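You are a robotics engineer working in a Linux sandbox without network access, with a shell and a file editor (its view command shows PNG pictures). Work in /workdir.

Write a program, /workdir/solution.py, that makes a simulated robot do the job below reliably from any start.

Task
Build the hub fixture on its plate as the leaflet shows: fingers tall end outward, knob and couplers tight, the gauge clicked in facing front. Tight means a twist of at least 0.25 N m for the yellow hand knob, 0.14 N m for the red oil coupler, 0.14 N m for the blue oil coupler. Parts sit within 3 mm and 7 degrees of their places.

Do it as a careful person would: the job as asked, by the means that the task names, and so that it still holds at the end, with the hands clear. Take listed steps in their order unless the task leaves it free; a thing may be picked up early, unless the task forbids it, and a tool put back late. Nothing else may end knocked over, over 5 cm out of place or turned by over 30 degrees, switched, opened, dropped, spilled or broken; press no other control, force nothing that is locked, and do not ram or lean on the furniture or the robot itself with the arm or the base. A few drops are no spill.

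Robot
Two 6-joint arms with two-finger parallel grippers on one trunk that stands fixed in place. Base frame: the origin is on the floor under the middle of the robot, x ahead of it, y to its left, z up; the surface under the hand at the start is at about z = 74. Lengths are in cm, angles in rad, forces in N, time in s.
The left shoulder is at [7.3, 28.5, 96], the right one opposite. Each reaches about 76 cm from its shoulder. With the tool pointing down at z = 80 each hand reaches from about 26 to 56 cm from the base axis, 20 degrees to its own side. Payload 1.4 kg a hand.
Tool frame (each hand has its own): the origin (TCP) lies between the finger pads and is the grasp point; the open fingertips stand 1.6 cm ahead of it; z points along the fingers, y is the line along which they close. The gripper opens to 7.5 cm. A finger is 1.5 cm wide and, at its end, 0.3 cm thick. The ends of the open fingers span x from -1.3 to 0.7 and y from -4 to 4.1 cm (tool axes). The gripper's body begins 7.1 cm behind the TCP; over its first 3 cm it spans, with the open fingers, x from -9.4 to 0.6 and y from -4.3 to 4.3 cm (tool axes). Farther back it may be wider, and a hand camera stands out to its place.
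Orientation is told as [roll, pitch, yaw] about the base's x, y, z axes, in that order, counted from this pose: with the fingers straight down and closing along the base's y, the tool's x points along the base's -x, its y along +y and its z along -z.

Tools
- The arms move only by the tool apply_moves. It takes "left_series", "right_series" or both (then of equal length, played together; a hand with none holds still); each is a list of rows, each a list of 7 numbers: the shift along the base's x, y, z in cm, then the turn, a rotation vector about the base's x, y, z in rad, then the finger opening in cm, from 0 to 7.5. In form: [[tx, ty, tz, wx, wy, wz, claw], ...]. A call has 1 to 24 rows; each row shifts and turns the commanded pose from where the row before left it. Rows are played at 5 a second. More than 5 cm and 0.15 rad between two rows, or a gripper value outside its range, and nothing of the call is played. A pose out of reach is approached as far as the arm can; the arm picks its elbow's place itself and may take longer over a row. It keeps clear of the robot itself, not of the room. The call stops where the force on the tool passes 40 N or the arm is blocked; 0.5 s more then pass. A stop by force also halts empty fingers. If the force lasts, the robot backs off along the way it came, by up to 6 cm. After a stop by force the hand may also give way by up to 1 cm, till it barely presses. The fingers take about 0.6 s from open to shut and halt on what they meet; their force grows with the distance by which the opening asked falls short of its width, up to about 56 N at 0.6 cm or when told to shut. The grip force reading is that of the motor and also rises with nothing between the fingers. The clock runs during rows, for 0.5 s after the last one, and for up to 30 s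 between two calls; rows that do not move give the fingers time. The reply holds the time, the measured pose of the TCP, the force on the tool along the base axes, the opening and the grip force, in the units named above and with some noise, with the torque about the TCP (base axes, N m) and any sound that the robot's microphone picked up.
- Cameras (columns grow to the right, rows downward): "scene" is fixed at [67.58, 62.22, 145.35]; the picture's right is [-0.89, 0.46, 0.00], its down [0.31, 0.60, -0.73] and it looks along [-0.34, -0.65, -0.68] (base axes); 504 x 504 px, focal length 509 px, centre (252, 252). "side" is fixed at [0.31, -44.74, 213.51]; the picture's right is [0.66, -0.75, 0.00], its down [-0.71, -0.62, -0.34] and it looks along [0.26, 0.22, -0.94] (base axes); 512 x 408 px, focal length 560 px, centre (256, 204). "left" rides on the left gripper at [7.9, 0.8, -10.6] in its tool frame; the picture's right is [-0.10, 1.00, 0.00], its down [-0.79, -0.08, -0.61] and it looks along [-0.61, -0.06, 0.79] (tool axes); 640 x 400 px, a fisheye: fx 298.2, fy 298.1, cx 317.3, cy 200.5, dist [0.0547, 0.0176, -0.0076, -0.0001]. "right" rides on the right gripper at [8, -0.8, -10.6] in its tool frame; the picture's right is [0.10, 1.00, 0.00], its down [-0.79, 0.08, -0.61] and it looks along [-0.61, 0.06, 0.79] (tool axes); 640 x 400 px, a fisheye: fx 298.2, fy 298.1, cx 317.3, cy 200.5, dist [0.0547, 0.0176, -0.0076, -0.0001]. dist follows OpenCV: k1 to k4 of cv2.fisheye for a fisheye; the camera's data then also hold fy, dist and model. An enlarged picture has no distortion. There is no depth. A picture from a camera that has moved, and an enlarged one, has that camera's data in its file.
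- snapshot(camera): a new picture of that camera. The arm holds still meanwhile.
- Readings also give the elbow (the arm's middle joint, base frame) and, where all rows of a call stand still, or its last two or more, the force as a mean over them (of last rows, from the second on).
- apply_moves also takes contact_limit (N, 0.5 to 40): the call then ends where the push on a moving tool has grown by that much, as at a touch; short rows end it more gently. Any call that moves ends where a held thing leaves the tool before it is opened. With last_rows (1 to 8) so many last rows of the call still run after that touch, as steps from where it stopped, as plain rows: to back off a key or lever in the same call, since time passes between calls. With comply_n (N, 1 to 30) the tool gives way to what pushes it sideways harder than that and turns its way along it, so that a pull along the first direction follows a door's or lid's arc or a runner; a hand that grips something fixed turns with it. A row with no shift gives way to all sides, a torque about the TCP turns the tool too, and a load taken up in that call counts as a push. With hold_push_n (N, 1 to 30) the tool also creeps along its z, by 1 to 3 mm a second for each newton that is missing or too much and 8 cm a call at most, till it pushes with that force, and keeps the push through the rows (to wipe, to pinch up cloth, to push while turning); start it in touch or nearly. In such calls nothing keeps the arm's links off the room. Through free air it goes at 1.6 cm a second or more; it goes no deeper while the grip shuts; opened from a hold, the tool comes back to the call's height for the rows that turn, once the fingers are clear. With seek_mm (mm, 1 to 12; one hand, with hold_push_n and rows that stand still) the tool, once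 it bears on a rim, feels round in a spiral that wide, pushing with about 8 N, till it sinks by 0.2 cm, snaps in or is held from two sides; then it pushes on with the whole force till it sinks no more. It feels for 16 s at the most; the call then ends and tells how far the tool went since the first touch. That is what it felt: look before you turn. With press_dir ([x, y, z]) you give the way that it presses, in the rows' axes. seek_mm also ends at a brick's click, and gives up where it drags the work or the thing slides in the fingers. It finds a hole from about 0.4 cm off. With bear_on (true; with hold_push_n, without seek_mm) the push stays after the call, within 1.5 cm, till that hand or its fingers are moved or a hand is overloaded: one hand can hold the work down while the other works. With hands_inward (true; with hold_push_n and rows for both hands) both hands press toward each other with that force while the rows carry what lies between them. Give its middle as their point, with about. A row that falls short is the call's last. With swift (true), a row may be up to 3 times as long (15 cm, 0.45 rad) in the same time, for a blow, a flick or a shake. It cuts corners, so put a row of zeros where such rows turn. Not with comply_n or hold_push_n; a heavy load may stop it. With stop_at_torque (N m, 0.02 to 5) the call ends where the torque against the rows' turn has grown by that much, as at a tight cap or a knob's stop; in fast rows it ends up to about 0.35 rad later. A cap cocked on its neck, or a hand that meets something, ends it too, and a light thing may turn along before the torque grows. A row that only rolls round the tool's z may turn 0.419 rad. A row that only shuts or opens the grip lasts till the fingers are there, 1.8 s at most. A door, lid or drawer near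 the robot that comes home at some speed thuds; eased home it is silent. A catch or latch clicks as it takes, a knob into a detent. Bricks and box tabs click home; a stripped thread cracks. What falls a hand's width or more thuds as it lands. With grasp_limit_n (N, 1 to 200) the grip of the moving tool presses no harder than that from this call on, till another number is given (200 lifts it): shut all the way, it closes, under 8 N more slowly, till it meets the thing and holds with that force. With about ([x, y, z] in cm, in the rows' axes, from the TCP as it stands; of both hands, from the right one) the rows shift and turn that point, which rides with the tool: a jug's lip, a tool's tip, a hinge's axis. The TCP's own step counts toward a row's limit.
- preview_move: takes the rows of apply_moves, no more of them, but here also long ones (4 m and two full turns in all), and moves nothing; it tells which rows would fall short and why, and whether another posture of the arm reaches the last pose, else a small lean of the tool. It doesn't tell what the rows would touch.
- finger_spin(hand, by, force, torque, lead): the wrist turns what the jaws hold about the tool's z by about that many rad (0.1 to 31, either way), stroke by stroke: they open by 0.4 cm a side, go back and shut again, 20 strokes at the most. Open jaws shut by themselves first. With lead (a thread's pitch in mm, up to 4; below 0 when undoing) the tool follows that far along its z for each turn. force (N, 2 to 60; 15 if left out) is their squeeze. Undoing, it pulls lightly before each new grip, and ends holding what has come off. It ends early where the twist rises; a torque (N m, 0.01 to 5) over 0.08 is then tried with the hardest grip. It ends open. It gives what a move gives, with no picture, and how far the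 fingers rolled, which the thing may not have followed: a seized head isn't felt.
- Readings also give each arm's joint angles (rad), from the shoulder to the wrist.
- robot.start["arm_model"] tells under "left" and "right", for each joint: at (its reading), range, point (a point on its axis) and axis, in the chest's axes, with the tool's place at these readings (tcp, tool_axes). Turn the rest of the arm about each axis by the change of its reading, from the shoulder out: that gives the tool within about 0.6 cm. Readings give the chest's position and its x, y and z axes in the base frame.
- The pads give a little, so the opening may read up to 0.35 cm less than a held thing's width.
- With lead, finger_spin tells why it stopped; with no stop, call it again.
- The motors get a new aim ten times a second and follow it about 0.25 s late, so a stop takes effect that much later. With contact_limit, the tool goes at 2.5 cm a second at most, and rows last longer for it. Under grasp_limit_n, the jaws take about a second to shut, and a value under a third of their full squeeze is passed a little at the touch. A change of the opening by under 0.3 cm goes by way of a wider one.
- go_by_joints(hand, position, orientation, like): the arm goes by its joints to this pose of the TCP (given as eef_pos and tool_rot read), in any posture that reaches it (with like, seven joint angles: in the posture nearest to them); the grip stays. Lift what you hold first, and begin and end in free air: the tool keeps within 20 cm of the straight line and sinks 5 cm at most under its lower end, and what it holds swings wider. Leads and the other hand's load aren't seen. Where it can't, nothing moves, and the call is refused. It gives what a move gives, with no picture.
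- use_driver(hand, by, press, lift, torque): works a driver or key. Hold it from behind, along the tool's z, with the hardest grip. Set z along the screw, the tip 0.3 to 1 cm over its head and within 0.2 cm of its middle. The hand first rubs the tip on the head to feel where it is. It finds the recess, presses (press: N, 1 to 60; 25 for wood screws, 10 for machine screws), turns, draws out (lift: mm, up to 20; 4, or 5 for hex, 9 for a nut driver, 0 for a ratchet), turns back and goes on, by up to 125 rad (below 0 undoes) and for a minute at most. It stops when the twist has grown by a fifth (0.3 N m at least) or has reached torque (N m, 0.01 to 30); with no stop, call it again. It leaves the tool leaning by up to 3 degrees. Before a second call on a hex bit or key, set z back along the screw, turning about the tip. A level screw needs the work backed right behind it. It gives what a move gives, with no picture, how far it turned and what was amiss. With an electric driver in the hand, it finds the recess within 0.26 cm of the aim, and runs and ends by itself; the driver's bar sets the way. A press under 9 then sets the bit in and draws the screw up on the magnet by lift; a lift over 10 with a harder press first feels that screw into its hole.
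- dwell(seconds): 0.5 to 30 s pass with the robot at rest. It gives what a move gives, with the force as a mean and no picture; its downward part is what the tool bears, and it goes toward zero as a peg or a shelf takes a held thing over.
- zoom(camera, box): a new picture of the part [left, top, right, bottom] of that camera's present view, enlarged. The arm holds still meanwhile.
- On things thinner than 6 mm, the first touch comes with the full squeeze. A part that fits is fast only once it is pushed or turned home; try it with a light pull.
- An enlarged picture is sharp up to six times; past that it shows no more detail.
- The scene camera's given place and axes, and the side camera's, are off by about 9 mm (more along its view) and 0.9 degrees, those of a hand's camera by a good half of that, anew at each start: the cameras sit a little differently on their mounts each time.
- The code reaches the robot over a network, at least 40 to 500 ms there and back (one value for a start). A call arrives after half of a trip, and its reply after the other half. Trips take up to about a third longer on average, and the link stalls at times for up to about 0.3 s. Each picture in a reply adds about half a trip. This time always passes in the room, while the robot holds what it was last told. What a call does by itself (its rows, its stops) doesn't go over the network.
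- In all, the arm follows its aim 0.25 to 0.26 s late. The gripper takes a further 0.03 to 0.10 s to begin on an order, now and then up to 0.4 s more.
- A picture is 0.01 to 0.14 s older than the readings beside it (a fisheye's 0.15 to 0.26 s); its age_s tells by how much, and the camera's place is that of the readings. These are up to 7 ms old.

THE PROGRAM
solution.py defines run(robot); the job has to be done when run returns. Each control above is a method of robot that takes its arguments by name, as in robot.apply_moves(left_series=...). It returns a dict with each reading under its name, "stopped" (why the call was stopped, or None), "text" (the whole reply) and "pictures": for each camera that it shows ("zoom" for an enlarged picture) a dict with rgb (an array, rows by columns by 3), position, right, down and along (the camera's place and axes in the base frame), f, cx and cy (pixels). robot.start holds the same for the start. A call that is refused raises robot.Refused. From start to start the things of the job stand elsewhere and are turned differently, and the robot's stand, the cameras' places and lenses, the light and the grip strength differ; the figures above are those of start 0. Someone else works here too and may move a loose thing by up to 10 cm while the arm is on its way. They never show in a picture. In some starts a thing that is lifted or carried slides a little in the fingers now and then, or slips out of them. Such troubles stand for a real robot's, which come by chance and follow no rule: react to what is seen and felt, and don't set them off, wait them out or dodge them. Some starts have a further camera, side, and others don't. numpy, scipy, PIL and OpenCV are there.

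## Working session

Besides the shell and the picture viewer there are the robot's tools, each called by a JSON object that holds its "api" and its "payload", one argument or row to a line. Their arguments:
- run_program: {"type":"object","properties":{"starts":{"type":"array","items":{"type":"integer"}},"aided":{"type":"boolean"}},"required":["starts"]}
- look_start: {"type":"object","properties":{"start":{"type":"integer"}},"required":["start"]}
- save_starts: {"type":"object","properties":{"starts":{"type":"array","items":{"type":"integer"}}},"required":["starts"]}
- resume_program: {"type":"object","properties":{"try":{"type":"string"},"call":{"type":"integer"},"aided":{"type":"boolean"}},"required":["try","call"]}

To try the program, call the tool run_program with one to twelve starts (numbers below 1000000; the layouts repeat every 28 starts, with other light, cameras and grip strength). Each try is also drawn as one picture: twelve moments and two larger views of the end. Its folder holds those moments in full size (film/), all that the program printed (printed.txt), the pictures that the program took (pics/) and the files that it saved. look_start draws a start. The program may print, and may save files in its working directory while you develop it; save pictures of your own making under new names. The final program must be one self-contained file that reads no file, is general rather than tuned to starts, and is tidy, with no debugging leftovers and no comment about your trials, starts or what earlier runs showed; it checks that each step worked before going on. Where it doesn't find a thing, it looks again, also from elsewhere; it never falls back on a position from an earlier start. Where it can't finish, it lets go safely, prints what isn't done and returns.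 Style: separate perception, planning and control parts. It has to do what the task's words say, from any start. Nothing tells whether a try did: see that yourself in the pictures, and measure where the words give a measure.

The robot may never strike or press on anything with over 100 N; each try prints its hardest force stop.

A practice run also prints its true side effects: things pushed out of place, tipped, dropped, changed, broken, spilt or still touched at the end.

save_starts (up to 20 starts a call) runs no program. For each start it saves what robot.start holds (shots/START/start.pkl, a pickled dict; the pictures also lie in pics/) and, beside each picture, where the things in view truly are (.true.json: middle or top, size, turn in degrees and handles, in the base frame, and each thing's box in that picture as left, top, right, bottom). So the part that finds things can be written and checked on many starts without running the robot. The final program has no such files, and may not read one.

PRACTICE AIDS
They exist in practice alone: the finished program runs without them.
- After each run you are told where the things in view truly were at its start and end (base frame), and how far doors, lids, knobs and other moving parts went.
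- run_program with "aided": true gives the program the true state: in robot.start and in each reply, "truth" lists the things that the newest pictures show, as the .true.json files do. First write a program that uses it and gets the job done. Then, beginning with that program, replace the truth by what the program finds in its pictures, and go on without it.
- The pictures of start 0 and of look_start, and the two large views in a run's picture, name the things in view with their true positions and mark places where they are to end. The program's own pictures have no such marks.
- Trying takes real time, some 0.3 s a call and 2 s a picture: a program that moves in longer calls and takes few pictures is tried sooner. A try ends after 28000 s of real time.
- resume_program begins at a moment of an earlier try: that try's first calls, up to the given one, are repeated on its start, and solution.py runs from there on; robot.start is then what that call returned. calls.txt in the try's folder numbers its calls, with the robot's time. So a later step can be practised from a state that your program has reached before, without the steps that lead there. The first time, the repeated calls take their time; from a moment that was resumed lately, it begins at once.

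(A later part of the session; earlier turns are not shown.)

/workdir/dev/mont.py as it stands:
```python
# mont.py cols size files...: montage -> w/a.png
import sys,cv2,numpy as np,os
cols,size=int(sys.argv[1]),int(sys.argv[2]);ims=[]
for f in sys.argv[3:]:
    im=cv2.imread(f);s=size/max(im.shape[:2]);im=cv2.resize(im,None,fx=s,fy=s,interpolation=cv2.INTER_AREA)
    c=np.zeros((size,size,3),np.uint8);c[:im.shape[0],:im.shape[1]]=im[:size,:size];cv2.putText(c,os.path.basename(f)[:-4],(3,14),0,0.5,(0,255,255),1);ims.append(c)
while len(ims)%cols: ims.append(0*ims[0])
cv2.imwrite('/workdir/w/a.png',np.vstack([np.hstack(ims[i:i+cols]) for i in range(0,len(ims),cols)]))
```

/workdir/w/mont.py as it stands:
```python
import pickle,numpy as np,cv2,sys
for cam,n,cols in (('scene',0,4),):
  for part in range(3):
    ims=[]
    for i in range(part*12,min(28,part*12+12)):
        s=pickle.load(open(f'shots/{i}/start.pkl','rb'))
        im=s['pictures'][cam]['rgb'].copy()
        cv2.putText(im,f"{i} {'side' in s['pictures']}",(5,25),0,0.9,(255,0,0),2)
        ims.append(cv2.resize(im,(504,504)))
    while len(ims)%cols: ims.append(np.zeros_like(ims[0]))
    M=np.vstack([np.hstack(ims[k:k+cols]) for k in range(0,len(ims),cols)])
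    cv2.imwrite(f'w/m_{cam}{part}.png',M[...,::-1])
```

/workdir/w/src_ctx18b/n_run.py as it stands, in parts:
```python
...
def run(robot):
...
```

{"api": "run_program", "payload": {
  "starts": [205,206,207,208,209,210,211,212,213,214,215,216]
}}

```text
start 205: the program ran to its end; ended at 1590 s after 849 calls; force stops 0; side effects: none; picture: runs/064_start205/film.png
truly, at the start (base frame, cm): steel dowel middle [47.7, -6.3, 75.4], turned -54.0 degrees; brass stop pin middle [37.0, -22.0, 75.8], turned 107.0 degrees; steel dowel middle [48.4, -23.6, 75.4], turned 32.0 degrees; brass stop pin middle [59.3, -45.5, 75.8], turned 142.0 degrees; grey fixture body middle [62.5, 8.1, 75.6], turned -72.0 degrees; rest finger middle [54.7, -29.2, 75.7], turned 13.0 degrees; rest finger middle [64.3, -29.5, 75.7], turned -35.0 degrees; rest finger middle [55.5, -33.2, 75.7], turned 13.0 degrees; rest finger middle [54.9, -48.7, 75.7], turned 3.0 degrees; rest finger middle [55.3, -37.8, 75.7], turned 9.0 degrees; rest finger middle [65.3, -33.1, 75.7], turned 5.0 degrees; rest finger middle [49.1, -34.1, 75.7], turned -31.0 degrees; rest finger middle [67.3, -50.8, 75.7], turned -12.0 degrees; red spring middle [41.7, -24.4, 75.1], turned 69.0 degrees; slotted collet middle [60.2, 35.3, 75.7], turned -137.0 degrees; black spreader cone middle [43.2, 11.4, 75.2], turned -162.0 degrees
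truly, at the end (base frame, cm): steel dowel middle [59.6, -16.1, 76.0], turned -34.0 degrees; brass stop pin middle [62.5, -8.9, 78.5], turned 123.0 degrees; steel dowel middle [55.4, -5.9, 76.0], turned 56.0 degrees; brass stop pin middle [52.4, -13.1, 78.5], turned 98.0 degrees; grey fixture body middle [57.4, -11.0, 77.6], turned -90.0 degrees; rest finger middle [52.9, -10.9, 78.3], turned -179.0 degrees; rest finger middle [54.2, -14.3, 78.3], turned -134.0 degrees; rest finger middle [62.0, -11.0, 78.3], turned 0.0 degrees; rest finger middle [60.7, -14.2, 78.3], turned -45.0 degrees; rest finger middle [57.5, -6.4, 78.3], turned 90.0 degrees; rest finger middle [57.5, -15.5, 78.3], turned -90.0 degrees; rest finger middle [60.8, -7.7, 78.3], turned 45.0 degrees; rest finger middle [54.2, -7.7, 78.3], turned 136.0 degrees; red spring middle [57.4, -11.0, 79.5], turned 83.0 degrees; slotted collet middle [57.4, -11.0, 80.1], turned 178.0 degrees; black spreader cone middle [57.5, -11.0, 81.9], turned 168.0 degrees
finger: the fingers do not get round the finger
finger: the fingers do not get round the finger
finger: the finger is not in the hand as it should be
the finger is not in the hand as it should be
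finger: the finger is not in the hand as it should be
stopped in row 1 (right hand): the held thing left the tool; the commanded pose is now the measured one
knob tightened to 0.50 N m
red coupler tightened to 0.50 N m
blue coupler tightened to 0.41 N m
the fixture is built

start 206: the program ran to its end; ended at 1447 s after 760 calls; force stops 0; side effects: none; picture: runs/064_start206/film.png
truly, at the start (base frame, cm): steel dowel middle [45.0, -5.3, 75.4], turned -100.0 degrees; brass stop pin middle [62.1, -25.7, 75.8], turned 74.0 degrees; steel dowel middle [48.6, -36.6, 75.4], turned 141.0 degrees; brass stop pin middle [30.5, -27.5, 75.8], turned -24.0 degrees; grey fixture body middle [55.6, 2.7, 75.6], turned 103.0 degrees; rest finger middle [43.1, -40.3, 75.7], turned -18.0 degrees; rest finger middle [55.5, -34.8, 75.7], turned 34.0 degrees; rest finger middle [39.2, -44.5, 75.7], turned 24.0 degrees; rest finger middle [37.2, -53.3, 75.7], turned 22.0 degrees; rest finger middle [57.8, -41.0, 75.7], turned -10.0 degrees; rest finger middle [44.0, -49.0, 75.7], turned -18.0 degrees; rest finger middle [61.1, -48.8, 75.7], turned 15.0 degrees; rest finger middle [51.6, -49.0, 75.7], turned -30.0 degrees; red spring middle [54.0, 24.9, 75.1], turned -14.0 degrees; slotted collet middle [61.9, 25.6, 75.7], turned -166.0 degrees; black spreader cone middle [29.3, 2.2, 75.2], turned 131.0 degrees
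truly, at the end (base frame, cm): steel dowel middle [45.4, -10.9, 76.0], turned -169.0 degrees; brass stop pin middle [52.5, -13.9, 78.5], turned 17.0 degrees; steel dowel middle [49.6, -21.1, 76.0], turned 169.0 degrees; brass stop pin middle [42.4, -18.1, 78.5], turned -83.0 degrees; grey fixture body middle [47.4, -16.0, 77.6], turned 90.0 degrees; rest finger middle [52.0, -15.9, 78.3], turned 0.0 degrees; rest finger middle [44.3, -19.2, 78.3], turned -135.0 degrees; rest finger middle [50.7, -19.2, 78.3], turned -46.0 degrees; rest finger middle [47.4, -11.5, 78.3], turned 90.0 degrees; rest finger middle [44.2, -12.7, 78.3], turned 136.0 degrees; rest finger middle [50.6, -12.8, 78.3], turned 45.0 degrees; rest finger middle [42.9, -16.0, 78.3], turned 179.0 degrees; rest finger middle [47.5, -20.5, 78.3], turned -90.0 degrees; red spring middle [47.5, -16.0, 79.5], turned -61.0 degrees; slotted collet middle [47.5, -16.0, 80.1], turned 149.0 degrees; black spreader cone middle [47.5, -16.0, 81.9], turned 86.0 degrees
finger: the finger is not in the hand as it should be
stopped in row 1 (right hand): the held thing left the tool; the commanded pose is now the measured one
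spring: the spring is not where it was
knob tightened to 0.45 N m
red coupler tightened to 0.38 N m
blue coupler tightened to 0.36 N m
the fixture is built

start 207: the program ran to its end; ended at 1603 s after 740 calls; force stops 0; side effects: none; picture: runs/064_start207/film.png
truly, at the start (base frame, cm): steel dowel middle [33.0, -29.4, 75.4], turned 81.0 degrees; brass stop pin middle [51.3, -35.4, 75.8], turned -98.0 degrees; steel dowel middle [42.8, -35.8, 75.4], turned -46.0 degrees; brass stop pin middle [42.6, -22.2, 75.8], turned -152.0 degrees; grey fixture body middle [57.1, 1.7, 75.6], turned -120.0 degrees; rest finger middle [47.6, -40.9, 75.7], turned 8.0 degrees; rest finger middle [42.8, -43.0, 75.7], turned 4.0 degrees; rest finger middle [49.9, -49.8, 75.7], turned 37.0 degrees; rest finger middle [51.2, -53.8, 75.7], turned -6.0 degrees; rest finger middle [56.3, -39.3, 75.7], turned 25.0 degrees; rest finger middle [63.0, -45.6, 75.7], turned 9.0 degrees; rest finger middle [64.7, -50.1, 75.7], turned 28.0 degrees; rest finger middle [52.3, -58.4, 75.7], turned -17.0 degrees; red spring middle [35.0, 4.0, 75.1], turned 76.0 degrees; slotted collet middle [39.7, 11.1, 75.7], turned -168.0 degrees; black spreader cone middle [54.4, 15.4, 75.2], turned 29.0 degrees
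truly, at the end (base frame, cm): steel dowel middle [54.6, -21.1, 76.0], turned 101.0 degrees; brass stop pin middle [47.3, -18.1, 78.5], turned -159.0 degrees; steel dowel middle [50.4, -10.9, 76.0], turned -13.0 degrees; brass stop pin middle [57.5, -13.9, 78.5], turned 147.0 degrees; grey fixture body middle [52.4, -16.0, 77.6], turned -90.0 degrees; rest finger middle [52.4, -11.4, 78.3], turned 90.0 degrees; rest finger middle [55.7, -19.2, 78.3], turned -45.0 degrees; rest finger middle [52.4, -20.5, 78.3], turned -90.0 degrees; rest finger middle [55.6, -12.8, 78.3], turned 45.0 degrees; rest finger middle [49.2, -12.7, 78.3], turned 135.0 degrees; rest finger middle [49.3, -19.2, 78.3], turned -135.0 degrees; rest finger middle [47.9, -16.0, 78.3], turned -180.0 degrees; rest finger middle [57.0, -15.9, 78.3], turned 0.0 degrees; red spring middle [52.4, -16.0, 79.5], turned 34.0 degrees; slotted collet middle [52.5, -16.0, 80.1], turned 147.0 degrees; black spreader cone middle [52.5, -16.0, 81.9], turned -31.0 degrees
knob tightened to 0.53 N m
red coupler tightened to 0.30 N m
blue coupler tightened to 0.40 N m
the fixture is built

start 208: the program ran to its end; ended at 1537 s after 795 calls; force stops 0; side effects: none; picture: runs/064_start208/film.png
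truly, at the start (base frame, cm): steel dowel middle [34.5, 17.1, 75.4], turned 89.0 degrees; brass stop pin middle [38.8, -32.5, 75.8], turned 100.0 degrees; steel dowel middle [43.6, 8.6, 75.4], turned 6.0 degrees; brass stop pin middle [37.4, -9.5, 75.8], turned 52.0 degrees; grey fixture body middle [55.9, 10.4, 75.6], turned 102.0 degrees; rest finger middle [36.7, -17.3, 75.7], turned 18.0 degrees; rest finger middle [45.7, -26.2, 75.7], turned -1.0 degrees; rest finger middle [38.4, -41.6, 75.7], turned -18.0 degrees; rest finger middle [37.2, -46.4, 75.7], turned 22.0 degrees; rest finger middle [39.3, -23.7, 75.7], turned -6.0 degrees; rest finger middle [59.8, -26.3, 75.7], turned -37.0 degrees; rest finger middle [62.1, -30.9, 75.7], turned -30.0 degrees; rest finger middle [48.1, -33.7, 75.7], turned -18.0 degrees; red spring middle [44.9, 37.9, 75.1], turned -44.0 degrees; slotted collet middle [32.0, 12.5, 75.7], turned -87.0 degrees; black spreader cone middle [34.0, 25.4, 75.2], turned 25.0 degrees
truly, at the end (base frame, cm): steel dowel middle [49.6, -11.1, 76.0], turned 57.0 degrees; brass stop pin middle [42.4, -8.1, 78.5], turned -155.0 degrees; steel dowel middle [45.4, -0.9, 76.0], turned 101.0 degrees; brass stop pin middle [52.5, -3.9, 78.5], turned 22.0 degrees; grey fixture body middle [47.4, -6.0, 77.6], turned 90.0 degrees; rest finger middle [47.5, -1.4, 78.3], turned 90.0 degrees; rest finger middle [50.7, -2.7, 78.3], turned 45.0 degrees; rest finger middle [52.0, -6.0, 78.3], turned 0.0 degrees; rest finger middle [47.4, -10.6, 78.3], turned -90.0 degrees; rest finger middle [42.9, -6.0, 78.3], turned 180.0 degrees; rest finger middle [44.2, -2.7, 78.3], turned 135.0 degrees; rest finger middle [44.3, -9.2, 78.3], turned -135.0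 degrees; rest finger middle [50.6, -9.2, 78.3], turned -45.0 degrees; red spring middle [47.5, -6.0, 79.5], turned -116.0 degrees; slotted collet middle [47.4, -6.0, 80.1], turned -116.0 degrees; black spreader cone middle [47.5, -6.0, 81.9], turned -6.0 degrees
finger: the fingers do not get round the finger
knob tightened to 0.44 N m
red coupler tightened to 0.41 N m
blue coupler tightened to 0.31 N m
the fixture is built

start 209: the program ran to its end; ended at 1641 s after 849 calls; force stops 0; side effects: none; picture: runs/064_start209/film.png
truly, at the start (base frame, cm): steel dowel middle [37.4, 10.6, 75.4], turned 142.0 degrees; brass stop pin middle [46.6, 19.5, 75.8], turned 119.0 degrees; steel dowel middle [45.2, 6.3, 75.4], turned -165.0 degrees; brass stop pin middle [68.5, 2.0, 75.8], turned -152.0 degrees; grey fixture body middle [57.7, 28.4, 75.6], turned 87.0 degrees; rest finger middle [48.8, -17.3, 75.7], turned 1.0 degrees; rest finger middle [64.8, -10.6, 75.7], turned -2.0 degrees; rest finger middle [53.0, -10.7, 75.7], turned -11.0 degrees; rest finger middle [49.4, -22.2, 75.7], turned -9.0 degrees; rest finger middle [54.5, -16.0, 75.7], turned 15.0 degrees; rest finger middle [55.8, -22.2, 75.7], turned 17.0 degrees; rest finger middle [60.9, -20.3, 75.7], turned -11.0 degrees; rest finger middle [61.9, -33.5, 75.7], turned 44.0 degrees; red spring middle [39.0, 31.2, 75.1], turned 80.0 degrees; slotted collet middle [37.3, 18.8, 75.7], turned -178.0 degrees; black spreader cone middle [48.5, 41.0, 75.2], turned -143.0 degrees
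truly, at the end (base frame, cm): steel dowel middle [59.6, 3.9, 76.0], turned 112.0 degrees; brass stop pin middle [52.4, 6.9, 78.5], turned 75.0 degrees; steel dowel middle [55.4, 14.1, 76.0], turned -138.0 degrees; brass stop pin middle [62.6, 11.1, 78.5], turned -164.0 degrees; grey fixture body middle [57.5, 9.0, 77.6], turned 90.0 degrees; rest finger middle [62.1, 9.1, 78.3], turned 0.0 degrees; rest finger middle [54.3, 5.8, 78.3], turned -134.0 degrees; rest finger middle [60.7, 5.8, 78.3], turned -45.0 degrees; rest finger middle [60.7, 12.2, 78.3], turned 45.0 degrees; rest finger middle [57.5, 13.6, 78.3], turned 90.0 degrees; rest finger middle [57.5, 4.4, 78.3], turned -90.0 degrees; rest finger middle [54.2, 12.2, 78.3], turned 135.0 degrees; rest finger middle [52.9, 9.0, 78.3], turned 179.0 degrees; red spring middle [57.5, 9.0, 79.5], turned 67.0 degrees; slotted collet middle [57.5, 9.0, 80.1], turned -177.0 degrees; black spreader cone middle [57.5, 9.0, 81.9], turned -173.0 degrees
knob tightened to 0.50 N m
red coupler tightened to 0.38 N m
blue coupler tightened to 0.51 N m
the fixture is built

start 210: the program ran to its end; ended at 1485 s after 680 calls; force stops 0; side effects: none; picture: runs/064_start210/film.png
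truly, at the start (base frame, cm): steel dowel middle [29.6, 18.2, 75.4], turned -107.0 degrees; brass stop pin middle [34.0, 18.6, 75.8], turned -68.0 degrees; steel dowel middle [39.8, -30.5, 75.4], turned -168.0 degrees; brass stop pin middle [25.4, -21.5, 75.8], turned 57.0 degrees; grey fixture body middle [54.6, 13.3, 75.6], turned -100.0 degrees; rest finger middle [42.9, -25.6, 75.7], turned 32.0 degrees; rest finger middle [39.9, -35.7, 75.7], turned 1.0 degrees; rest finger middle [40.4, -39.1, 75.7], turned -10.0 degrees; rest finger middle [45.2, -47.7, 75.7], turned 35.0 degrees; rest finger middle [52.3, -28.8, 75.7], turned 13.0 degrees; rest finger middle [50.3, -35.5, 75.7], turned -18.0 degrees; rest finger middle [37.9, -26.8, 75.7], turned -6.0 degrees; rest finger middle [38.1, -42.6, 75.7], turned -10.0 degrees; red spring middle [37.3, -15.1, 75.1], turned 105.0 degrees; slotted collet middle [60.3, -0.3, 75.7], turned 47.0 degrees; black spreader cone middle [45.7, 33.5, 75.2], turned 166.0 degrees
truly, at the end (base frame, cm): steel dowel middle [45.4, -0.9, 76.0], turned -12.0 degrees; brass stop pin middle [52.6, -4.0, 78.5], turned -98.0 degrees; steel dowel middle [49.6, -11.1, 76.0], turned -144.0 degrees; brass stop pin middle [42.4, -8.1, 78.5], turned 72.0 degrees; grey fixture body middle [47.5, -6.0, 77.6], turned -91.0 degrees; rest finger middle [43.0, -6.0, 78.3], turned 179.0 degrees; rest finger middle [50.7, -2.8, 78.3], turned 44.0 degrees; rest finger middle [52.1, -6.0, 78.3], turned 0.0 degrees; rest finger middle [44.2, -9.2, 78.3], turned -135.0 degrees; rest finger middle [50.7, -9.2, 78.3], turned -45.0 degrees; rest finger middle [44.3, -2.7, 78.3], turned 134.0 degrees; rest finger middle [47.5, -10.6, 78.3], turned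 -91.0 degrees; rest finger middle [47.6, -1.5, 78.3], turned 90.0 degrees; red spring middle [47.5, -5.9, 79.5], turned 134.0 degrees; slotted collet middle [47.5, -6.0, 80.1], turned 31.0 degrees; black spreader cone middle [47.5, -6.0, 81.9], turned 120.0 degrees
knob tightened to 0.46 N m
red coupler tightened to 0.31 N m
blue coupler tightened to 0.33 N m
the fixture is built

start 211: the program ran to its end; ended at 1530 s after 740 calls; force stops 0; side effects: none; picture: runs/064_start211/film.png
truly, at the start (base frame, cm): steel dowel middle [44.4, -1.8, 75.4], turned 42.0 degrees; brass stop pin middle [35.0, -28.7, 75.8], turned 134.0 degrees; steel dowel middle [45.2, -42.8, 75.4], turned -15.0 degrees; brass stop pin middle [54.9, -36.5, 75.8], turned 1.0 degrees; grey fixture body middle [57.9, 11.7, 75.6], turned 135.0 degrees; rest finger middle [61.4, -41.9, 75.7], turned 35.0 degrees; rest finger middle [49.6, -35.4, 75.7], turned 1.0 degrees; rest finger middle [48.5, -49.4, 75.7], turned 10.0 degrees; rest finger middle [50.4, -41.9, 75.7], turned -28.0 degrees; rest finger middle [61.0, -37.3, 75.7], turned 34.0 degrees; rest finger middle [56.9, -45.7, 75.7], turned -7.0 degrees; rest finger middle [59.7, -50.8, 75.7], turned 11.0 degrees; rest finger middle [65.4, -53.6, 75.7], turned 17.0 degrees; red spring middle [34.8, -4.5, 75.1], turned -89.0 degrees; slotted collet middle [31.5, 3.7, 75.7], turned 126.0 degrees; black spreader cone middle [36.8, 15.6, 75.2], turned -22.0 degrees
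truly, at the end (base frame, cm): steel dowel middle [50.4, -10.9, 76.0], turned 34.0 degrees; brass stop pin middle [47.4, -18.1, 78.5], turned 75.0 degrees; steel dowel middle [54.6, -21.1, 76.0], turned 11.0 degrees; brass stop pin middle [57.6, -13.9, 78.5], turned -29.0 degrees; grey fixture body middle [52.5, -16.0, 77.6], turned 90.0 degrees; rest finger middle [49.3, -12.8, 78.3], turned 135.0 degrees; rest finger middle [55.6, -12.7, 78.3], turned 46.0 degrees; rest finger middle [52.5, -11.5, 78.3], turned 90.0 degrees; rest finger middle [57.0, -15.9, 78.3], turned 0.0 degrees; rest finger middle [52.5, -20.5, 78.3], turned -90.0 degrees; rest finger middle [55.7, -19.1, 78.3], turned -45.0 degrees; rest finger middle [49.3, -19.2, 78.3], turned -135.0 degrees; rest finger middle [47.9, -16.0, 78.3], turned 180.0 degrees; red spring middle [52.4, -16.0, 79.5], turned -146.0 degrees; slotted collet middle [52.5, -16.0, 80.1], turned 81.0 degrees; black spreader cone middle [52.5, -16.0, 81.9], turned -67.0 degrees
knob tightened to 0.51 N m
red coupler tightened to 0.38 N m
blue coupler tightened to 0.43 N m
the fixture is built

start 212: the program ran to its end; ended at 1324 s after 880 calls; force stops 2, the hardest at 40 N; side effects: fix spring on the floor; picture: runs/064_start212/film.png
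truly, at the start (base frame, cm): steel dowel middle [33.8, -34.1, 75.4], turned 151.0 degrees; brass stop pin middle [36.8, -15.3, 74.7], turned -90.0 degrees; steel dowel middle [64.1, -29.1, 75.4], turned -138.0 degrees; brass stop pin middle [25.4, -13.2, 75.8], turned -62.0 degrees; grey fixture body middle [56.5, 4.7, 75.6], turned 127.0 degrees; rest finger middle [40.4, -39.2, 75.7], turned -23.0 degrees; rest finger middle [41.4, -43.0, 75.7], turned 23.0 degrees; rest finger middle [40.5, -49.1, 75.7], turned -17.0 degrees; rest finger middle [44.6, -57.6, 75.7], turned 14.0 degrees; rest finger middle [53.9, -41.4, 75.7], turned 20.0 degrees; rest finger middle [56.8, -47.5, 75.7], turned 24.0 degrees; rest finger middle [62.9, -41.7, 75.7], turned -14.0 degrees; rest finger middle [61.8, -48.3, 75.7], turned 7.0 degrees; red spring middle [38.1, -25.6, 75.1], turned 56.0 degrees; slotted collet middle [31.7, -6.6, 75.7], turned -76.0 degrees; black spreader cone middle [31.9, 0.7, 75.2], turned 60.0 degrees
truly, at the end (base frame, cm): steel dowel middle [49.6, -26.1, 76.0], turned 168.0 degrees; brass stop pin middle [42.4, -23.1, 78.5], turned 158.0 degrees; brass stop pin middle [52.6, -18.9, 78.5], turned 147.0 degrees; grey fixture body middle [47.5, -21.0, 77.6], turned 90.0 degrees; rest finger middle [42.9, -21.0, 78.3], turned -179.0 degrees; rest finger middle [47.5, -25.5, 78.3], turned -90.0 degrees; rest finger middle [52.1, -21.0, 78.3], turned 0.0 degrees; rest finger middle [50.7, -17.8, 78.3], turned 45.0 degrees; rest finger middle [50.8, -24.2, 78.3], turned -45.0 degrees; rest finger middle [47.6, -16.4, 78.3], turned 90.0 degrees; rest finger middle [44.3, -17.7, 78.3], turned 135.0 degrees; rest finger middle [44.3, -24.2, 78.3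], turned -135.0 degrees; slotted collet middle [31.7, -6.6, 75.7], turned -76.0 degrees; black spreader cone middle [31.9, 0.7, 75.2], turned 60.0 degrees; yellow hand knob middle [36.7, 18.5, 74.9], turned -102.0 degrees; red oil coupler middle [32.5, -40.3, 77.3], turned -90.0 degrees
spring: stopped in row 9 (right hand): the force on the tool passed its limit at 40 N (the readings are from after the stop); the commanded pose is now the measured one
spring: stopped in row 1 (right hand): the force on the tool passed its limit at 40 N (the readings are from after the stop); the commanded pose is now the measured one
spring: the spring is not where it was
spring: no spring is to be found
spring: no spring is to be found
spring: no spring is to be found
giving up on the spring
not done: 1 x spring, 1 x collet, 1 x cone, 1 x knob, 1 x red coupler, 1 x blue coupler, 1 x gauge

start 213: the program ran to its end; ended at 1668 s after 806 calls; force stops 0; side effects: none; picture: runs/064_start213/film.png
truly, at the start (base frame, cm): steel dowel middle [22.6, 6.6, 75.4], turned 78.0 degrees; brass stop pin middle [55.1, -9.9, 75.8], turned 162.0 degrees; steel dowel middle [32.3, -27.8, 75.4], turned -131.0 degrees; brass stop pin middle [21.9, -25.8, 75.8], turned 57.0 degrees; grey fixture body middle [47.8, 2.1, 75.6], turned 74.0 degrees; rest finger middle [26.5, -29.2, 75.7], turned 1.0 degrees; rest finger middle [48.7, -34.7, 75.7], turned -32.0 degrees; rest finger middle [51.2, -46.5, 75.7], turned 21.0 degrees; rest finger middle [34.1, -49.7, 75.7], turned 3.0 degrees; rest finger middle [54.0, -30.0, 75.7], turned 32.0 degrees; rest finger middle [32.8, -33.5, 75.7], turned -29.0 degrees; rest finger middle [40.7, -46.3, 75.7], turned 34.0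 degrees; rest finger middle [41.7, -52.6, 75.7], turned 7.0 degrees; red spring middle [24.5, -2.3, 75.1], turned -174.0 degrees; slotted collet middle [28.1, 16.7, 75.7], turned -175.0 degrees; black spreader cone middle [31.8, -1.4, 75.2], turned 68.0 degrees
truly, at the end (base frame, cm): steel dowel middle [44.6, -21.1, 76.0], turned 28.0 degrees; brass stop pin middle [37.4, -18.1, 78.5], turned -160.0 degrees; steel dowel middle [40.4, -10.9, 76.0], turned -56.0 degrees; brass stop pin middle [47.6, -13.9, 78.5], turned 102.0 degrees; grey fixture body middle [42.5, -16.0, 77.6], turned 90.0 degrees; rest finger middle [47.1, -16.0, 78.3], turned -1.0 degrees; rest finger middle [39.2, -12.7, 78.3], turned 135.0 degrees; rest finger middle [42.5, -20.6, 78.3], turned -90.0 degrees; rest finger middle [45.7, -12.8, 78.3], turned 45.0 degrees; rest finger middle [39.2, -19.3, 78.3], turned -135.0 degrees; rest finger middle [38.0, -16.0, 78.3], turned -179.0 degrees; rest finger middle [42.5, -11.4, 78.3], turned 90.0 degrees; rest finger middle [45.7, -19.2, 78.3], turned -45.0 degrees; red spring middle [42.5, -15.9, 79.5], turned 142.0 degrees; slotted collet middle [42.5, -16.0, 80.1], turned 140.0 degrees; black spreader cone middle [42.5, -16.0, 81.9], turned 37.0 degrees
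finger: the finger is not in the hand as it should be
stopped in row 1 (right hand): the held thing left the tool; the commanded pose is now the measured one
pin: stopped in row 6 (right hand): the held thing left the tool; the commanded pose is now the measured one
pin: stopped in row 12 (right hand): the held thing left the tool; the commanded pose is now the measured one
knob tightened to 0.53 N m
red coupler tightened to 0.28 N m
blue coupler tightened to 0.29 N m
the fixture is built

start 214: the program ran to its end; ended at 1428 s after 774 calls; force stops 0; side effects: none; picture: runs/064_start214/film.png
truly, at the start (base frame, cm): steel dowel middle [31.9, 12.3, 75.4], turned -141.0 degrees; brass stop pin middle [27.5, -16.8, 75.8], turned -90.0 degrees; steel dowel middle [25.4, -1.5, 75.4], turned -45.0 degrees; brass stop pin middle [42.8, 25.8, 75.8], turned 143.0 degrees; grey fixture body middle [46.5, 12.3, 75.6], turned 1.0 degrees; rest finger middle [46.0, -27.9, 75.7], turned -2.0 degrees; rest finger middle [52.3, -24.6, 75.7], turned -5.0 degrees; rest finger middle [40.8, -36.4, 75.7], turned 13.0 degrees; rest finger middle [30.4, -43.0, 75.7], turned -21.0 degrees; rest finger middle [39.7, -27.2, 75.7], turned -23.0 degrees; rest finger middle [37.0, -31.5, 75.7], turned 5.0 degrees; rest finger middle [51.3, -30.2, 75.7], turned 35.0 degrees; rest finger middle [59.6, -37.0, 75.7], turned 39.0 degrees; red spring middle [34.4, 20.1, 75.1], turned -31.0 degrees; slotted collet middle [60.8, -10.0, 75.7], turned 50.0 degrees; black spreader cone middle [60.2, 15.5, 75.2], turned -101.0 degrees
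truly, at the end (base frame, cm): steel dowel middle [45.4, -0.9, 76.0], turned 101.0 degrees; brass stop pin middle [42.4, -8.2, 78.5], turned -74.0 degrees; steel dowel middle [49.6, -11.1, 76.0], turned -79.0 degrees; brass stop pin middle [52.6, -3.9, 78.5], turned 83.0 degrees; grey fixture body middle [47.5, -6.0, 77.6], turned -90.0 degrees; rest finger middle [52.0, -6.0, 78.3], turned 0.0 degrees; rest finger middle [42.9, -6.1, 78.3], turned -180.0 degrees; rest finger middle [50.7, -9.2, 78.3], turned -45.0 degrees; rest finger middle [44.3, -9.3, 78.3], turned -135.0 degrees; rest finger middle [47.5, -1.4, 78.3], turned 90.0 degrees; rest finger middle [50.7, -2.7, 78.3], turned 45.0 degrees; rest finger middle [47.5, -10.6, 78.3], turned -90.0 degrees; rest finger middle [44.2, -2.8, 78.3], turned 135.0 degrees; red spring middle [47.5, -6.0, 79.5], turned -60.0 degrees; slotted collet middle [47.5, -6.0, 80.1], turned 70.0 degrees; black spreader cone middle [47.5, -6.0, 81.9], turned -129.0 degrees
dowel: the dowel cannot be put there as it is held
collet: the fingers do not get round the collet
collet: the collet is not where it was
collet: stopped in row 6 (right hand): the held thing left the tool; the commanded pose is now the measured one
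knob tightened to 0.47 N m
red coupler tightened to 0.39 N m
blue coupler tightened to 0.39 N m
the fixture is built

start 215: the program ran to its end; ended at 2268 s after 1234 calls; force stops 0; side effects: none; picture: runs/064_start215/film.png
truly, at the start (base frame, cm): steel dowel middle [36.3, 7.8, 75.4], turned -52.0 degrees; brass stop pin middle [45.0, 5.6, 75.8], turned -134.0 degrees; steel dowel middle [44.2, 25.5, 75.4], turned 163.0 degrees; brass stop pin middle [37.2, -15.4, 75.8], turned 72.0 degrees; grey fixture body middle [59.1, 16.8, 75.6], turned 58.0 degrees; rest finger middle [44.2, -16.3, 75.7], turned 23.0 degrees; rest finger middle [52.7, -20.5, 75.7], turned -35.0 degrees; rest finger middle [50.0, -27.4, 75.7], turned 39.0 degrees; rest finger middle [51.1, -39.8, 75.7], turned 9.0 degrees; rest finger middle [68.9, -24.7, 75.7], turned 23.0 degrees; rest finger middle [51.9, -32.7, 75.7], turned -20.0 degrees; rest finger middle [63.7, -32.8, 75.7], turned -29.0 degrees; rest finger middle [68.4, -37.2, 75.7], turned 40.0 degrees; red spring middle [73.5, 27.9, 75.1], turned -145.0 degrees; slotted collet middle [37.9, -0.8, 75.7], turned -100.0 degrees; black spreader cone middle [38.9, 15.5, 75.2], turned 174.0 degrees
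truly, at the end (base frame, cm): steel dowel middle [59.6, -6.1, 76.0], turned -78.0 degrees; brass stop pin middle [52.4, -3.2, 78.5], turned -145.0 degrees; brass stop pin middle [62.5, 1.2, 78.5], turned 87.0 degrees; grey fixture body middle [57.5, -1.0, 77.6], turned 91.0 degrees; rest finger middle [62.0, -0.9, 78.3], turned 1.0 degrees; rest finger middle [57.6, -5.6, 78.3], turned -89.0 degrees; rest finger middle [60.8, -4.2, 78.3], turned -44.0 degrees; rest finger middle [52.9, -1.0, 78.3], turned -179.0 degrees; rest finger middle [57.5, 3.7, 78.3], turned 91.0 degrees; rest finger middle [60.6, 2.3, 78.3], turned 45.0 degrees; rest finger middle [54.3, 2.2, 78.3], turned 135.0 degrees; rest finger middle [54.3, -4.2, 78.3], turned -135.0 degrees; red spring middle [57.5, -1.0, 79.5], turned -176.0 degrees; slotted collet middle [57.5, -1.0, 80.1], turned -100.0 degrees; black spreader cone middle [57.5, -0.9, 81.9], turned 145.0 degrees; yellow hand knob middle [57.5, -1.0, 84.0], turned 142.0 degrees
finger: the finger is not in the hand as it should be
stopped in row 1 (right hand): the held thing left the tool; the commanded pose is now the measured one
finger: the finger does not sit in its place
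pin: a pose is out of the left arm's reach
knob tightened to 0.49 N m
red coupler tightened to 0.48 N m
blue coupler: stopped in row 6 (right hand): the held thing left the tool; the commanded pose is now the measured one
blue coupler: the blue coupler is not where it was
blue coupler: the blue coupler is not where it was
blue coupler: the blue coupler is not between the pads
blue coupler: the blue coupler is not where it was
blue coupler tightened to 0.45 N m
gauge: stopped in row 5 (right hand): the held thing left the tool; the commanded pose is now the measured one
the fixture is built

start 216: the program ran to its end; ended at 1486 s after 703 calls; force stops 0; side effects: none; picture: runs/064_start216/film.png
truly, at the start (base frame, cm): steel dowel middle [39.3, -30.0, 75.4], turned 90.0 degrees; brass stop pin middle [32.9, -32.0, 75.8], turned 56.0 degrees; steel dowel middle [48.1, 15.4, 75.4], turned -43.0 degrees; brass stop pin middle [31.9, -10.1, 75.8], turned -16.0 degrees; grey fixture body middle [52.7, 1.0, 75.6], turned 23.0 degrees; rest finger middle [49.6, -40.4, 75.7], turned 24.0 degrees; rest finger middle [51.1, -35.4, 75.7], turned 29.0 degrees; rest finger middle [42.1, -42.9, 75.7], turned -5.0 degrees; rest finger middle [48.3, -50.1, 75.7], turned -1.0 degrees; rest finger middle [56.7, -36.3, 75.7], turned 10.0 degrees; rest finger middle [56.2, -40.9, 75.7], turned 17.0 degrees; rest finger middle [50.5, -46.3, 75.7], turned -33.0 degrees; rest finger middle [42.2, -49.6, 75.7], turned -35.0 degrees; red spring middle [39.8, -0.9, 75.1], turned -66.0 degrees; slotted collet middle [48.4, 25.6, 75.7], turned -31.0 degrees; black spreader cone middle [35.2, 4.6, 75.2], turned 111.0 degrees
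truly, at the end (base frame, cm): steel dowel middle [54.6, -21.1, 76.0], turned 104.0 degrees; brass stop pin middle [47.4, -18.1, 78.5], turned -3.0 degrees; steel dowel middle [50.4, -10.9, 76.0], turned -77.0 degrees; brass stop pin middle [57.5, -13.9, 78.5], turned -106.0 degrees; grey fixture body middle [52.5, -16.0, 77.6], turned 90.0 degrees; rest finger middle [49.2, -12.7, 78.3], turned 135.0 degrees; rest finger middle [47.9, -16.0, 78.3], turned 179.0 degrees; rest finger middle [52.5, -20.6, 78.3], turned -91.0 degrees; rest finger middle [49.3, -19.3, 78.3], turned -135.0 degrees; rest finger middle [55.8, -12.7, 78.3], turned 45.0 degrees; rest finger middle [55.7, -19.2, 78.3], turned -45.0 degrees; rest finger middle [57.1, -15.9, 78.3], turned 0.0 degrees; rest finger middle [52.5, -11.5, 78.3], turned 90.0 degrees; red spring middle [52.5, -16.0, 79.5], turned -96.0 degrees; slotted collet middle [52.4, -16.0, 80.1], turned -92.0 degrees; black spreader cone middle [52.5, -16.0, 81.9], turned 81.0 degrees
knob tightened to 0.47 N m
red coupler tightened to 0.30 N m
blue coupler tightened to 0.52 N m
the fixture is built
```

```bash
cd /workdir; grep -n -i "stop" runs/064_start212/calls.txt | head -5; head -3 runs/064_start212/calls.txt; python - <<'E'
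import glob,os,subprocess
fs=[]
for s in range(205,217):
    p=sorted(glob.glob(f'runs/064_start{s}/pics/*.png'),key=lambda f:int(os.path.basename(f).split('_')[0]))
    fs.append(p[-1])
subprocess.run(['python','dev/mont.py','6','300',*fs])
os.rename('w/a.png','w/b.png')
print(' '.join(os.path.basename(f)[:-4] for f in sorted(glob.glob(f'runs/064_start212/pics/*.png'),key=lambda f:int(os.path.basename(f).split('_')[0]))[100:170]))
E
```

```text
1 1.6 s apply_moves
2 4.1 s apply_moves
3 4.2 s zoom
278_zoom 283_zoom 288_zoom 295_zoom 296_zoom 299_zoom 305_zoom 308_zoom 315_zoom 320_zoom 324_zoom 325_zoom 334_zoom 335_zoom 338_zoom 345_zoom 348_zoom 356_zoom 357_zoom 363_zoom 364_zoom 368_zoom 376_zoom 378_zoom 383_zoom 386_zoom 387_zoom 395_zoom 400_zoom 403_zoom 411_zoom 413_zoom 414_zoom 415_zoom 416_zoom 417_zoom 418_zoom 419_zoom 420_zoom 422_zoom 428_zoom 433_zoom 434_zoom 442_zoom 444_zoom 449_zoom 454_zoom 455_zoom 461_zoom 463_zoom 465_zoom 467_zoom 468_zoom 475_zoom 476_zoom 480_zoom 487_zoom 489_zoom 491_zoom 494_zoom 502_zoom 505_zoom 512_zoom 514_zoom 517_zoom 522_zoom 531_zoom 533_zoom 536_right 537_zoom
```

View /workdir/w/b.png

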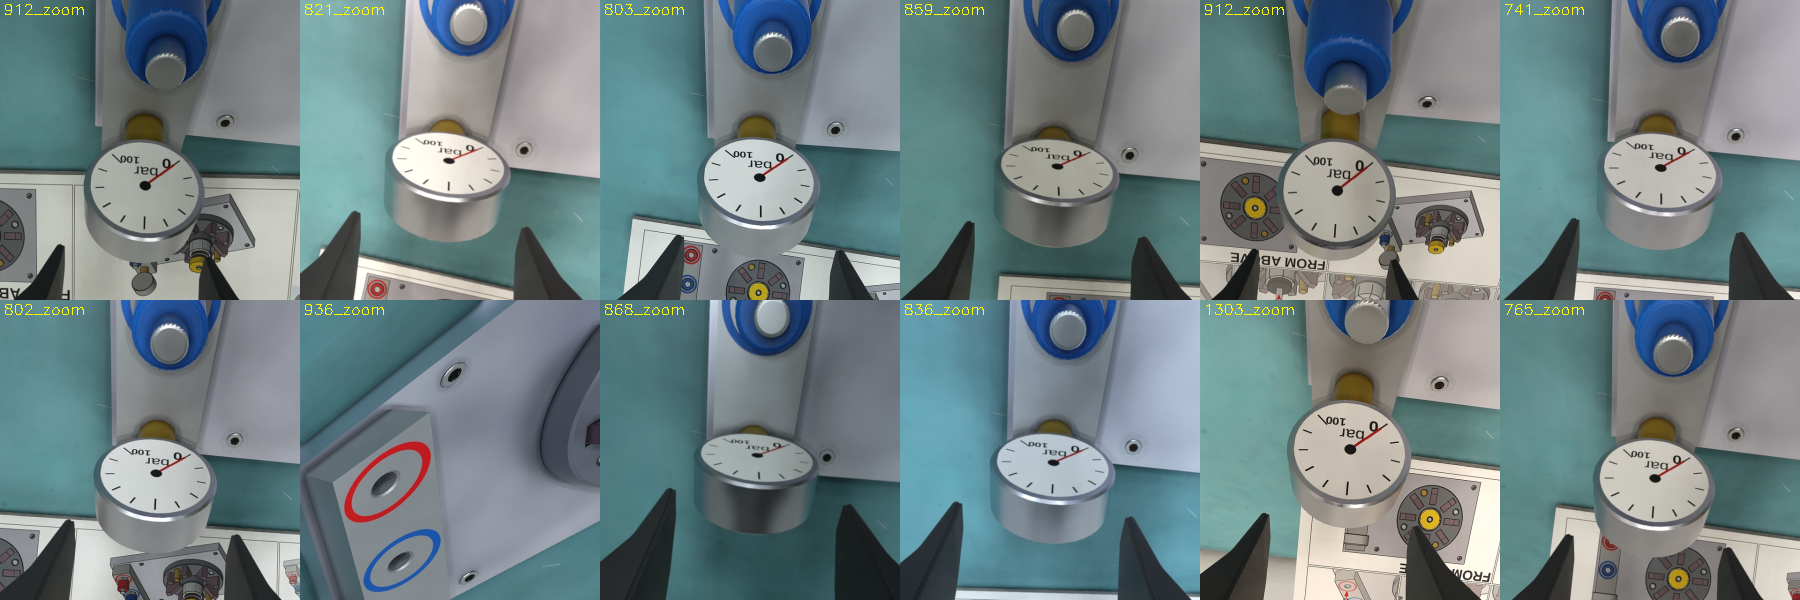

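View /workdir/runs/064_start212/film.png

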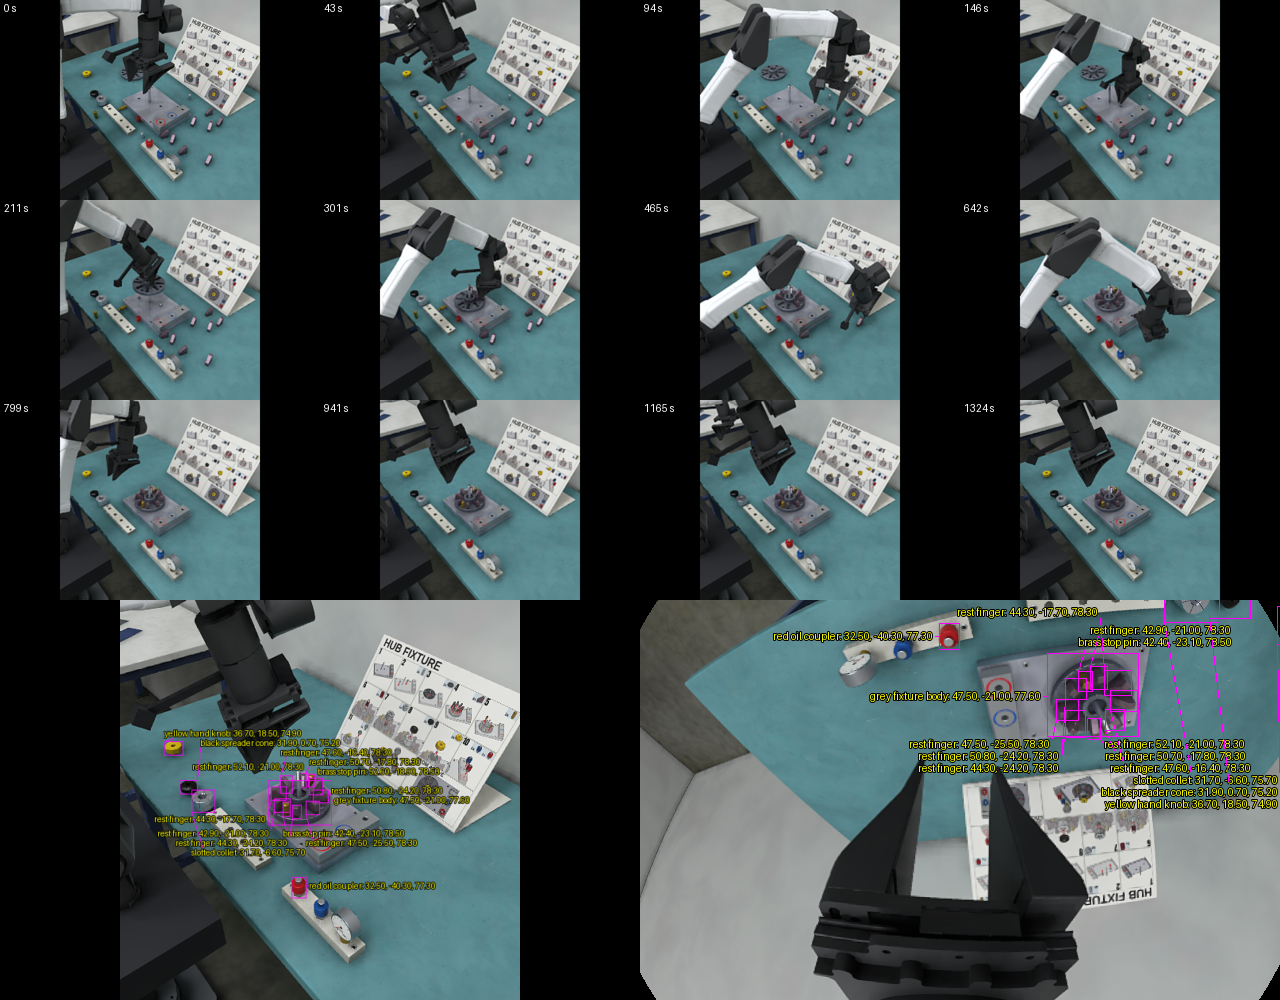

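```bash
cd /workdir && R=runs/064_start212; python dev/mont.py 4 470 $R/pics/{512,514,517,522,531,533}_zoom.png $R/pics/536_right.png $R/pics/537_zoom.png; sed -n 452,484p $R/calls.txt | tr '\n' ';'; for n in 512 514 517 522 531; do python -c "
import json;d=json.load(open('$R/pics/${n}_zoom.json'));print($n,d['position'],d['along'],d['right'])"; done; grep -v '#D' src/i_arm.py | sed -n 62,158p; grep -n "SPRING" src/*.py | cut -c1-200
```

```text
452 726.5 s apply_moves;453 728.3 s apply_moves;454 728.4 s zoom;455 732.6 s apply_moves;456 734.8 s apply_moves;457 734.9 s zoom;458 737.2 s apply_moves;459 738.6 s apply_moves;460 740.0 s apply_moves;461 741.0 s apply_moves;462 742.4 s apply_moves;463 744.0 s apply_moves;464 744.1 s zoom;465 750.8 s apply_moves;466 750.9 s zoom;467 757.6 s apply_moves;468 757.7 s zoom;469 759.0 s apply_moves;470 761.3 s apply_moves;471 764.5 s apply_moves;472 771.1 s apply_moves;473 771.2 s zoom;474 772.7 s apply_moves;475 774.9 s apply_moves;476 775.9 s apply_moves;477 777.0 s apply_moves;478 778.0 s apply_moves;479 778.9 s apply_moves;480 781.9 s apply_moves;481 789.1 s apply_moves;482 789.2 s zoom;483 793.2 s apply_moves;484 793.3 s zoom;512 [35.79, -13.57, 92.26] [0.4763, -0.6724, -0.5665] [0.8095, 0.5869, -0.0159]
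514 [24.66, -25.91, 86.04] [0.9646, 0.0423, -0.2606] [-0.0621, 0.9957, -0.0681]
517 [24.83, -26.02, 86.07] [0.9628, 0.0464, -0.266] [-0.0682, 0.995, -0.0732]
522 [25.35, -25.95, 87.36] [0.9496, 0.0522, -0.3092] [-0.0751, 0.9952, -0.0625]
531 [24.91, -25.93, 85.89] [0.9637, 0.0463, -0.2628] [-0.0673, 0.9952, -0.0714]
        return self.reply[self.side + "_wrist_torque"][2]

    def resume(self):
        """Go on from where the arm stands, as the robot does after it has cut a call short."""
        self.command, self.heading = self.joints.copy(), np.zeros(6)

    def _rows(self, start, end):
        """The fewest even steps between two joint commands that rows can take."""
        for count in itertools.count(1):
            aims = np.linspace(start, end, count + 1)
            tools = [self.linkage.told_pose(aim) for aim in aims]
            steps = np.array([np.r_[(after - before)[:3, 3], turn_vector(after[:3, :3] @ before[:3, :3].T)]
                              for before, after in zip(tools, tools[1:])])
            if (np.linalg.norm(steps.reshape(-1, 2, 3), axis=2) < (4.9, 0.148)).all():
                return [step + [float(self.opening)] for step in steps.tolist()], list(aims[1:])

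    def play(self, commands, **options):
        """Send joint commands as rows."""
        pieces = [self._rows(start, end) for start, end in zip([self.command] + list(commands), commands)]
        rows, aims = (sum(lists, []) for lists in zip(*pieces))
        for first in range(0, len(rows), 24):
            self._read(self.robot.apply_moves(**{self.side + "_series": rows[first:first + 24]}, **options))
            self.command = aims[min(first + 24, len(rows)) - 1]
            self.sounds += bool(self.reply.get("heard"))
            if self.reply["stopped"]:
                self.resume()
                raise Stopped(self.reply["stopped"])

    def follow(self, path, free=True, **options):
        """Go through the joint readings of the path; in free air the sag is learnt on the way."""
        if min(map(self.linkage.margin, path)) < min(0.0, self.linkage.margin(self.joints)) - 0.03:
            raise Trouble(f"a pose is out of the {self.side} arm's reach")
        commands, last = [], self.joints
        for joints in path:
            self.heading = np.where(np.abs(joints - last) > 0.001, np.sign(joints - last), self.heading)
            lead = self.linkage.give(joints, self.point, self.lift * UP) if self.lift else 0
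            commands.append(np.clip(joints + self.sag + lead + FRICTION_LAG * self.heading,
                                    JOINT_LOW - (0, 0, 0.1, 0, 0, 0), JOINT_HIGH))
            last = joints
        self.play(commands + commands[-1:], **options)
        if free and np.abs(last - self.joints).max() > 0.06:
            self.command, self.heading = self.joints + self.sag, np.zeros(6)
        elif free:
            sag = self.sag + 0.6 * (last - self.joints)
            self.sag = np.clip(sag, -0.04, 0.04)
            self.command = self.command + self.sag - sag

    def glide(self, *tools, step=2.0, **options):
        """Go through poses of the tool in straight lines."""
        path = []
        for start, end in zip((self.tool, *tools), tools):
            shift, swing = np.linalg.norm(twist_of(inverse(start) @ end).reshape(2, 3), axis=1)
            count = max(1, math.ceil(max(shift / step, swing / 0.1)))
            path += [self.linkage.joints(blend(start, end, (index + 1) / count)) for index in range(count)]
        self.follow(path, **options)

    def descend(self, tool, high, low=0.0, step=0.45, free=True, way=UP):
        """Come down in a straight line from high above a pose to low above it.

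        The joints that stand still on the way down are first run up to their places from one side.
        """
        def above(height):
            return self.linkage.joints(shifted(tool, height * way))

        lift = max(0.0, min(0.7, tool[2, 3] + high - self.tool[2, 3]))
        path = [self.linkage.joints(shifted(self.tool, lift * way))]
        path += [above(high) - share * RUN_UP for share in (1, 0.5, 0)]
        path += [above(height) for height in np.linspace(high, low, 1 + math.ceil((high - low) / step))[1:]]
        self.follow(path, free=free)

    def rise(self, height):
        """Go straight up, as far as the arm's reach lets it; gives whether the tool has come along."""
        start, ups = self.tool, np.linspace(0, height, 1 + math.ceil(height))[1:]
        path = [self.linkage.joints(shifted(start, up * UP)) for up in ups]
        least = min(0.0, self.linkage.margin(self.joints) - 0.02)
        path = list(itertools.takewhile(lambda joints: self.linkage.margin(joints) > least, path))
        if path:
            self.follow(path)
        return not path or (self.tool - start)[2, 3] > 0.4 * ups[len(path) - 1]

    def grip(self, opening, force=200):
        self.opening = float(np.clip(opening, 0, OPEN))
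        self.play([self.command] * 3, grasp_limit_n=force)

    def _shoot(self, point, width):
        if point is None:
            return View(self.robot.snapshot(camera=self.side)["pictures"][self.side])
        whole = self.lens
        whole.frame = self.linkage.camera(self.joints)
        size = np.array([whole.width, whole.height])
        half = 0.5 * width * whole.focal[0] / np.linalg.norm(point - whole.frame[:3, 3])
        half = int(np.clip(half, 40, size.min() / 2))
        centre = np.clip(whole.project(point), half, size - half).astype(int)
        box = [*(centre - half).tolist(), *(centre + half).tolist()]
        return View(self.robot.zoom(camera=self.side, box=box)["pictures"]["zoom"])

    def look(self, point=None, width=10.0):
src/b_models.py:236:SPRING = Kind("spring", Shape(0.1).lathe((0.85, 0), (0.85, 2.2)).ring(0.555, 2.2),
src/b_models.py:266:    SPRING: [pose((0, 0, RECESS_FLOOR))],
src/b_models.py:272:        SPRING: [STUD_HEIGHT - RECESS_FLOOR],
src/b_models.py:273:        COLLET: [STUD_HEIGHT - RECESS_FLOOR, SPRING.height, BOSS_HEIGHT - RECESS_FLOOR],
src/m_screwing.py:223:                if load.kind is SPRING:
```

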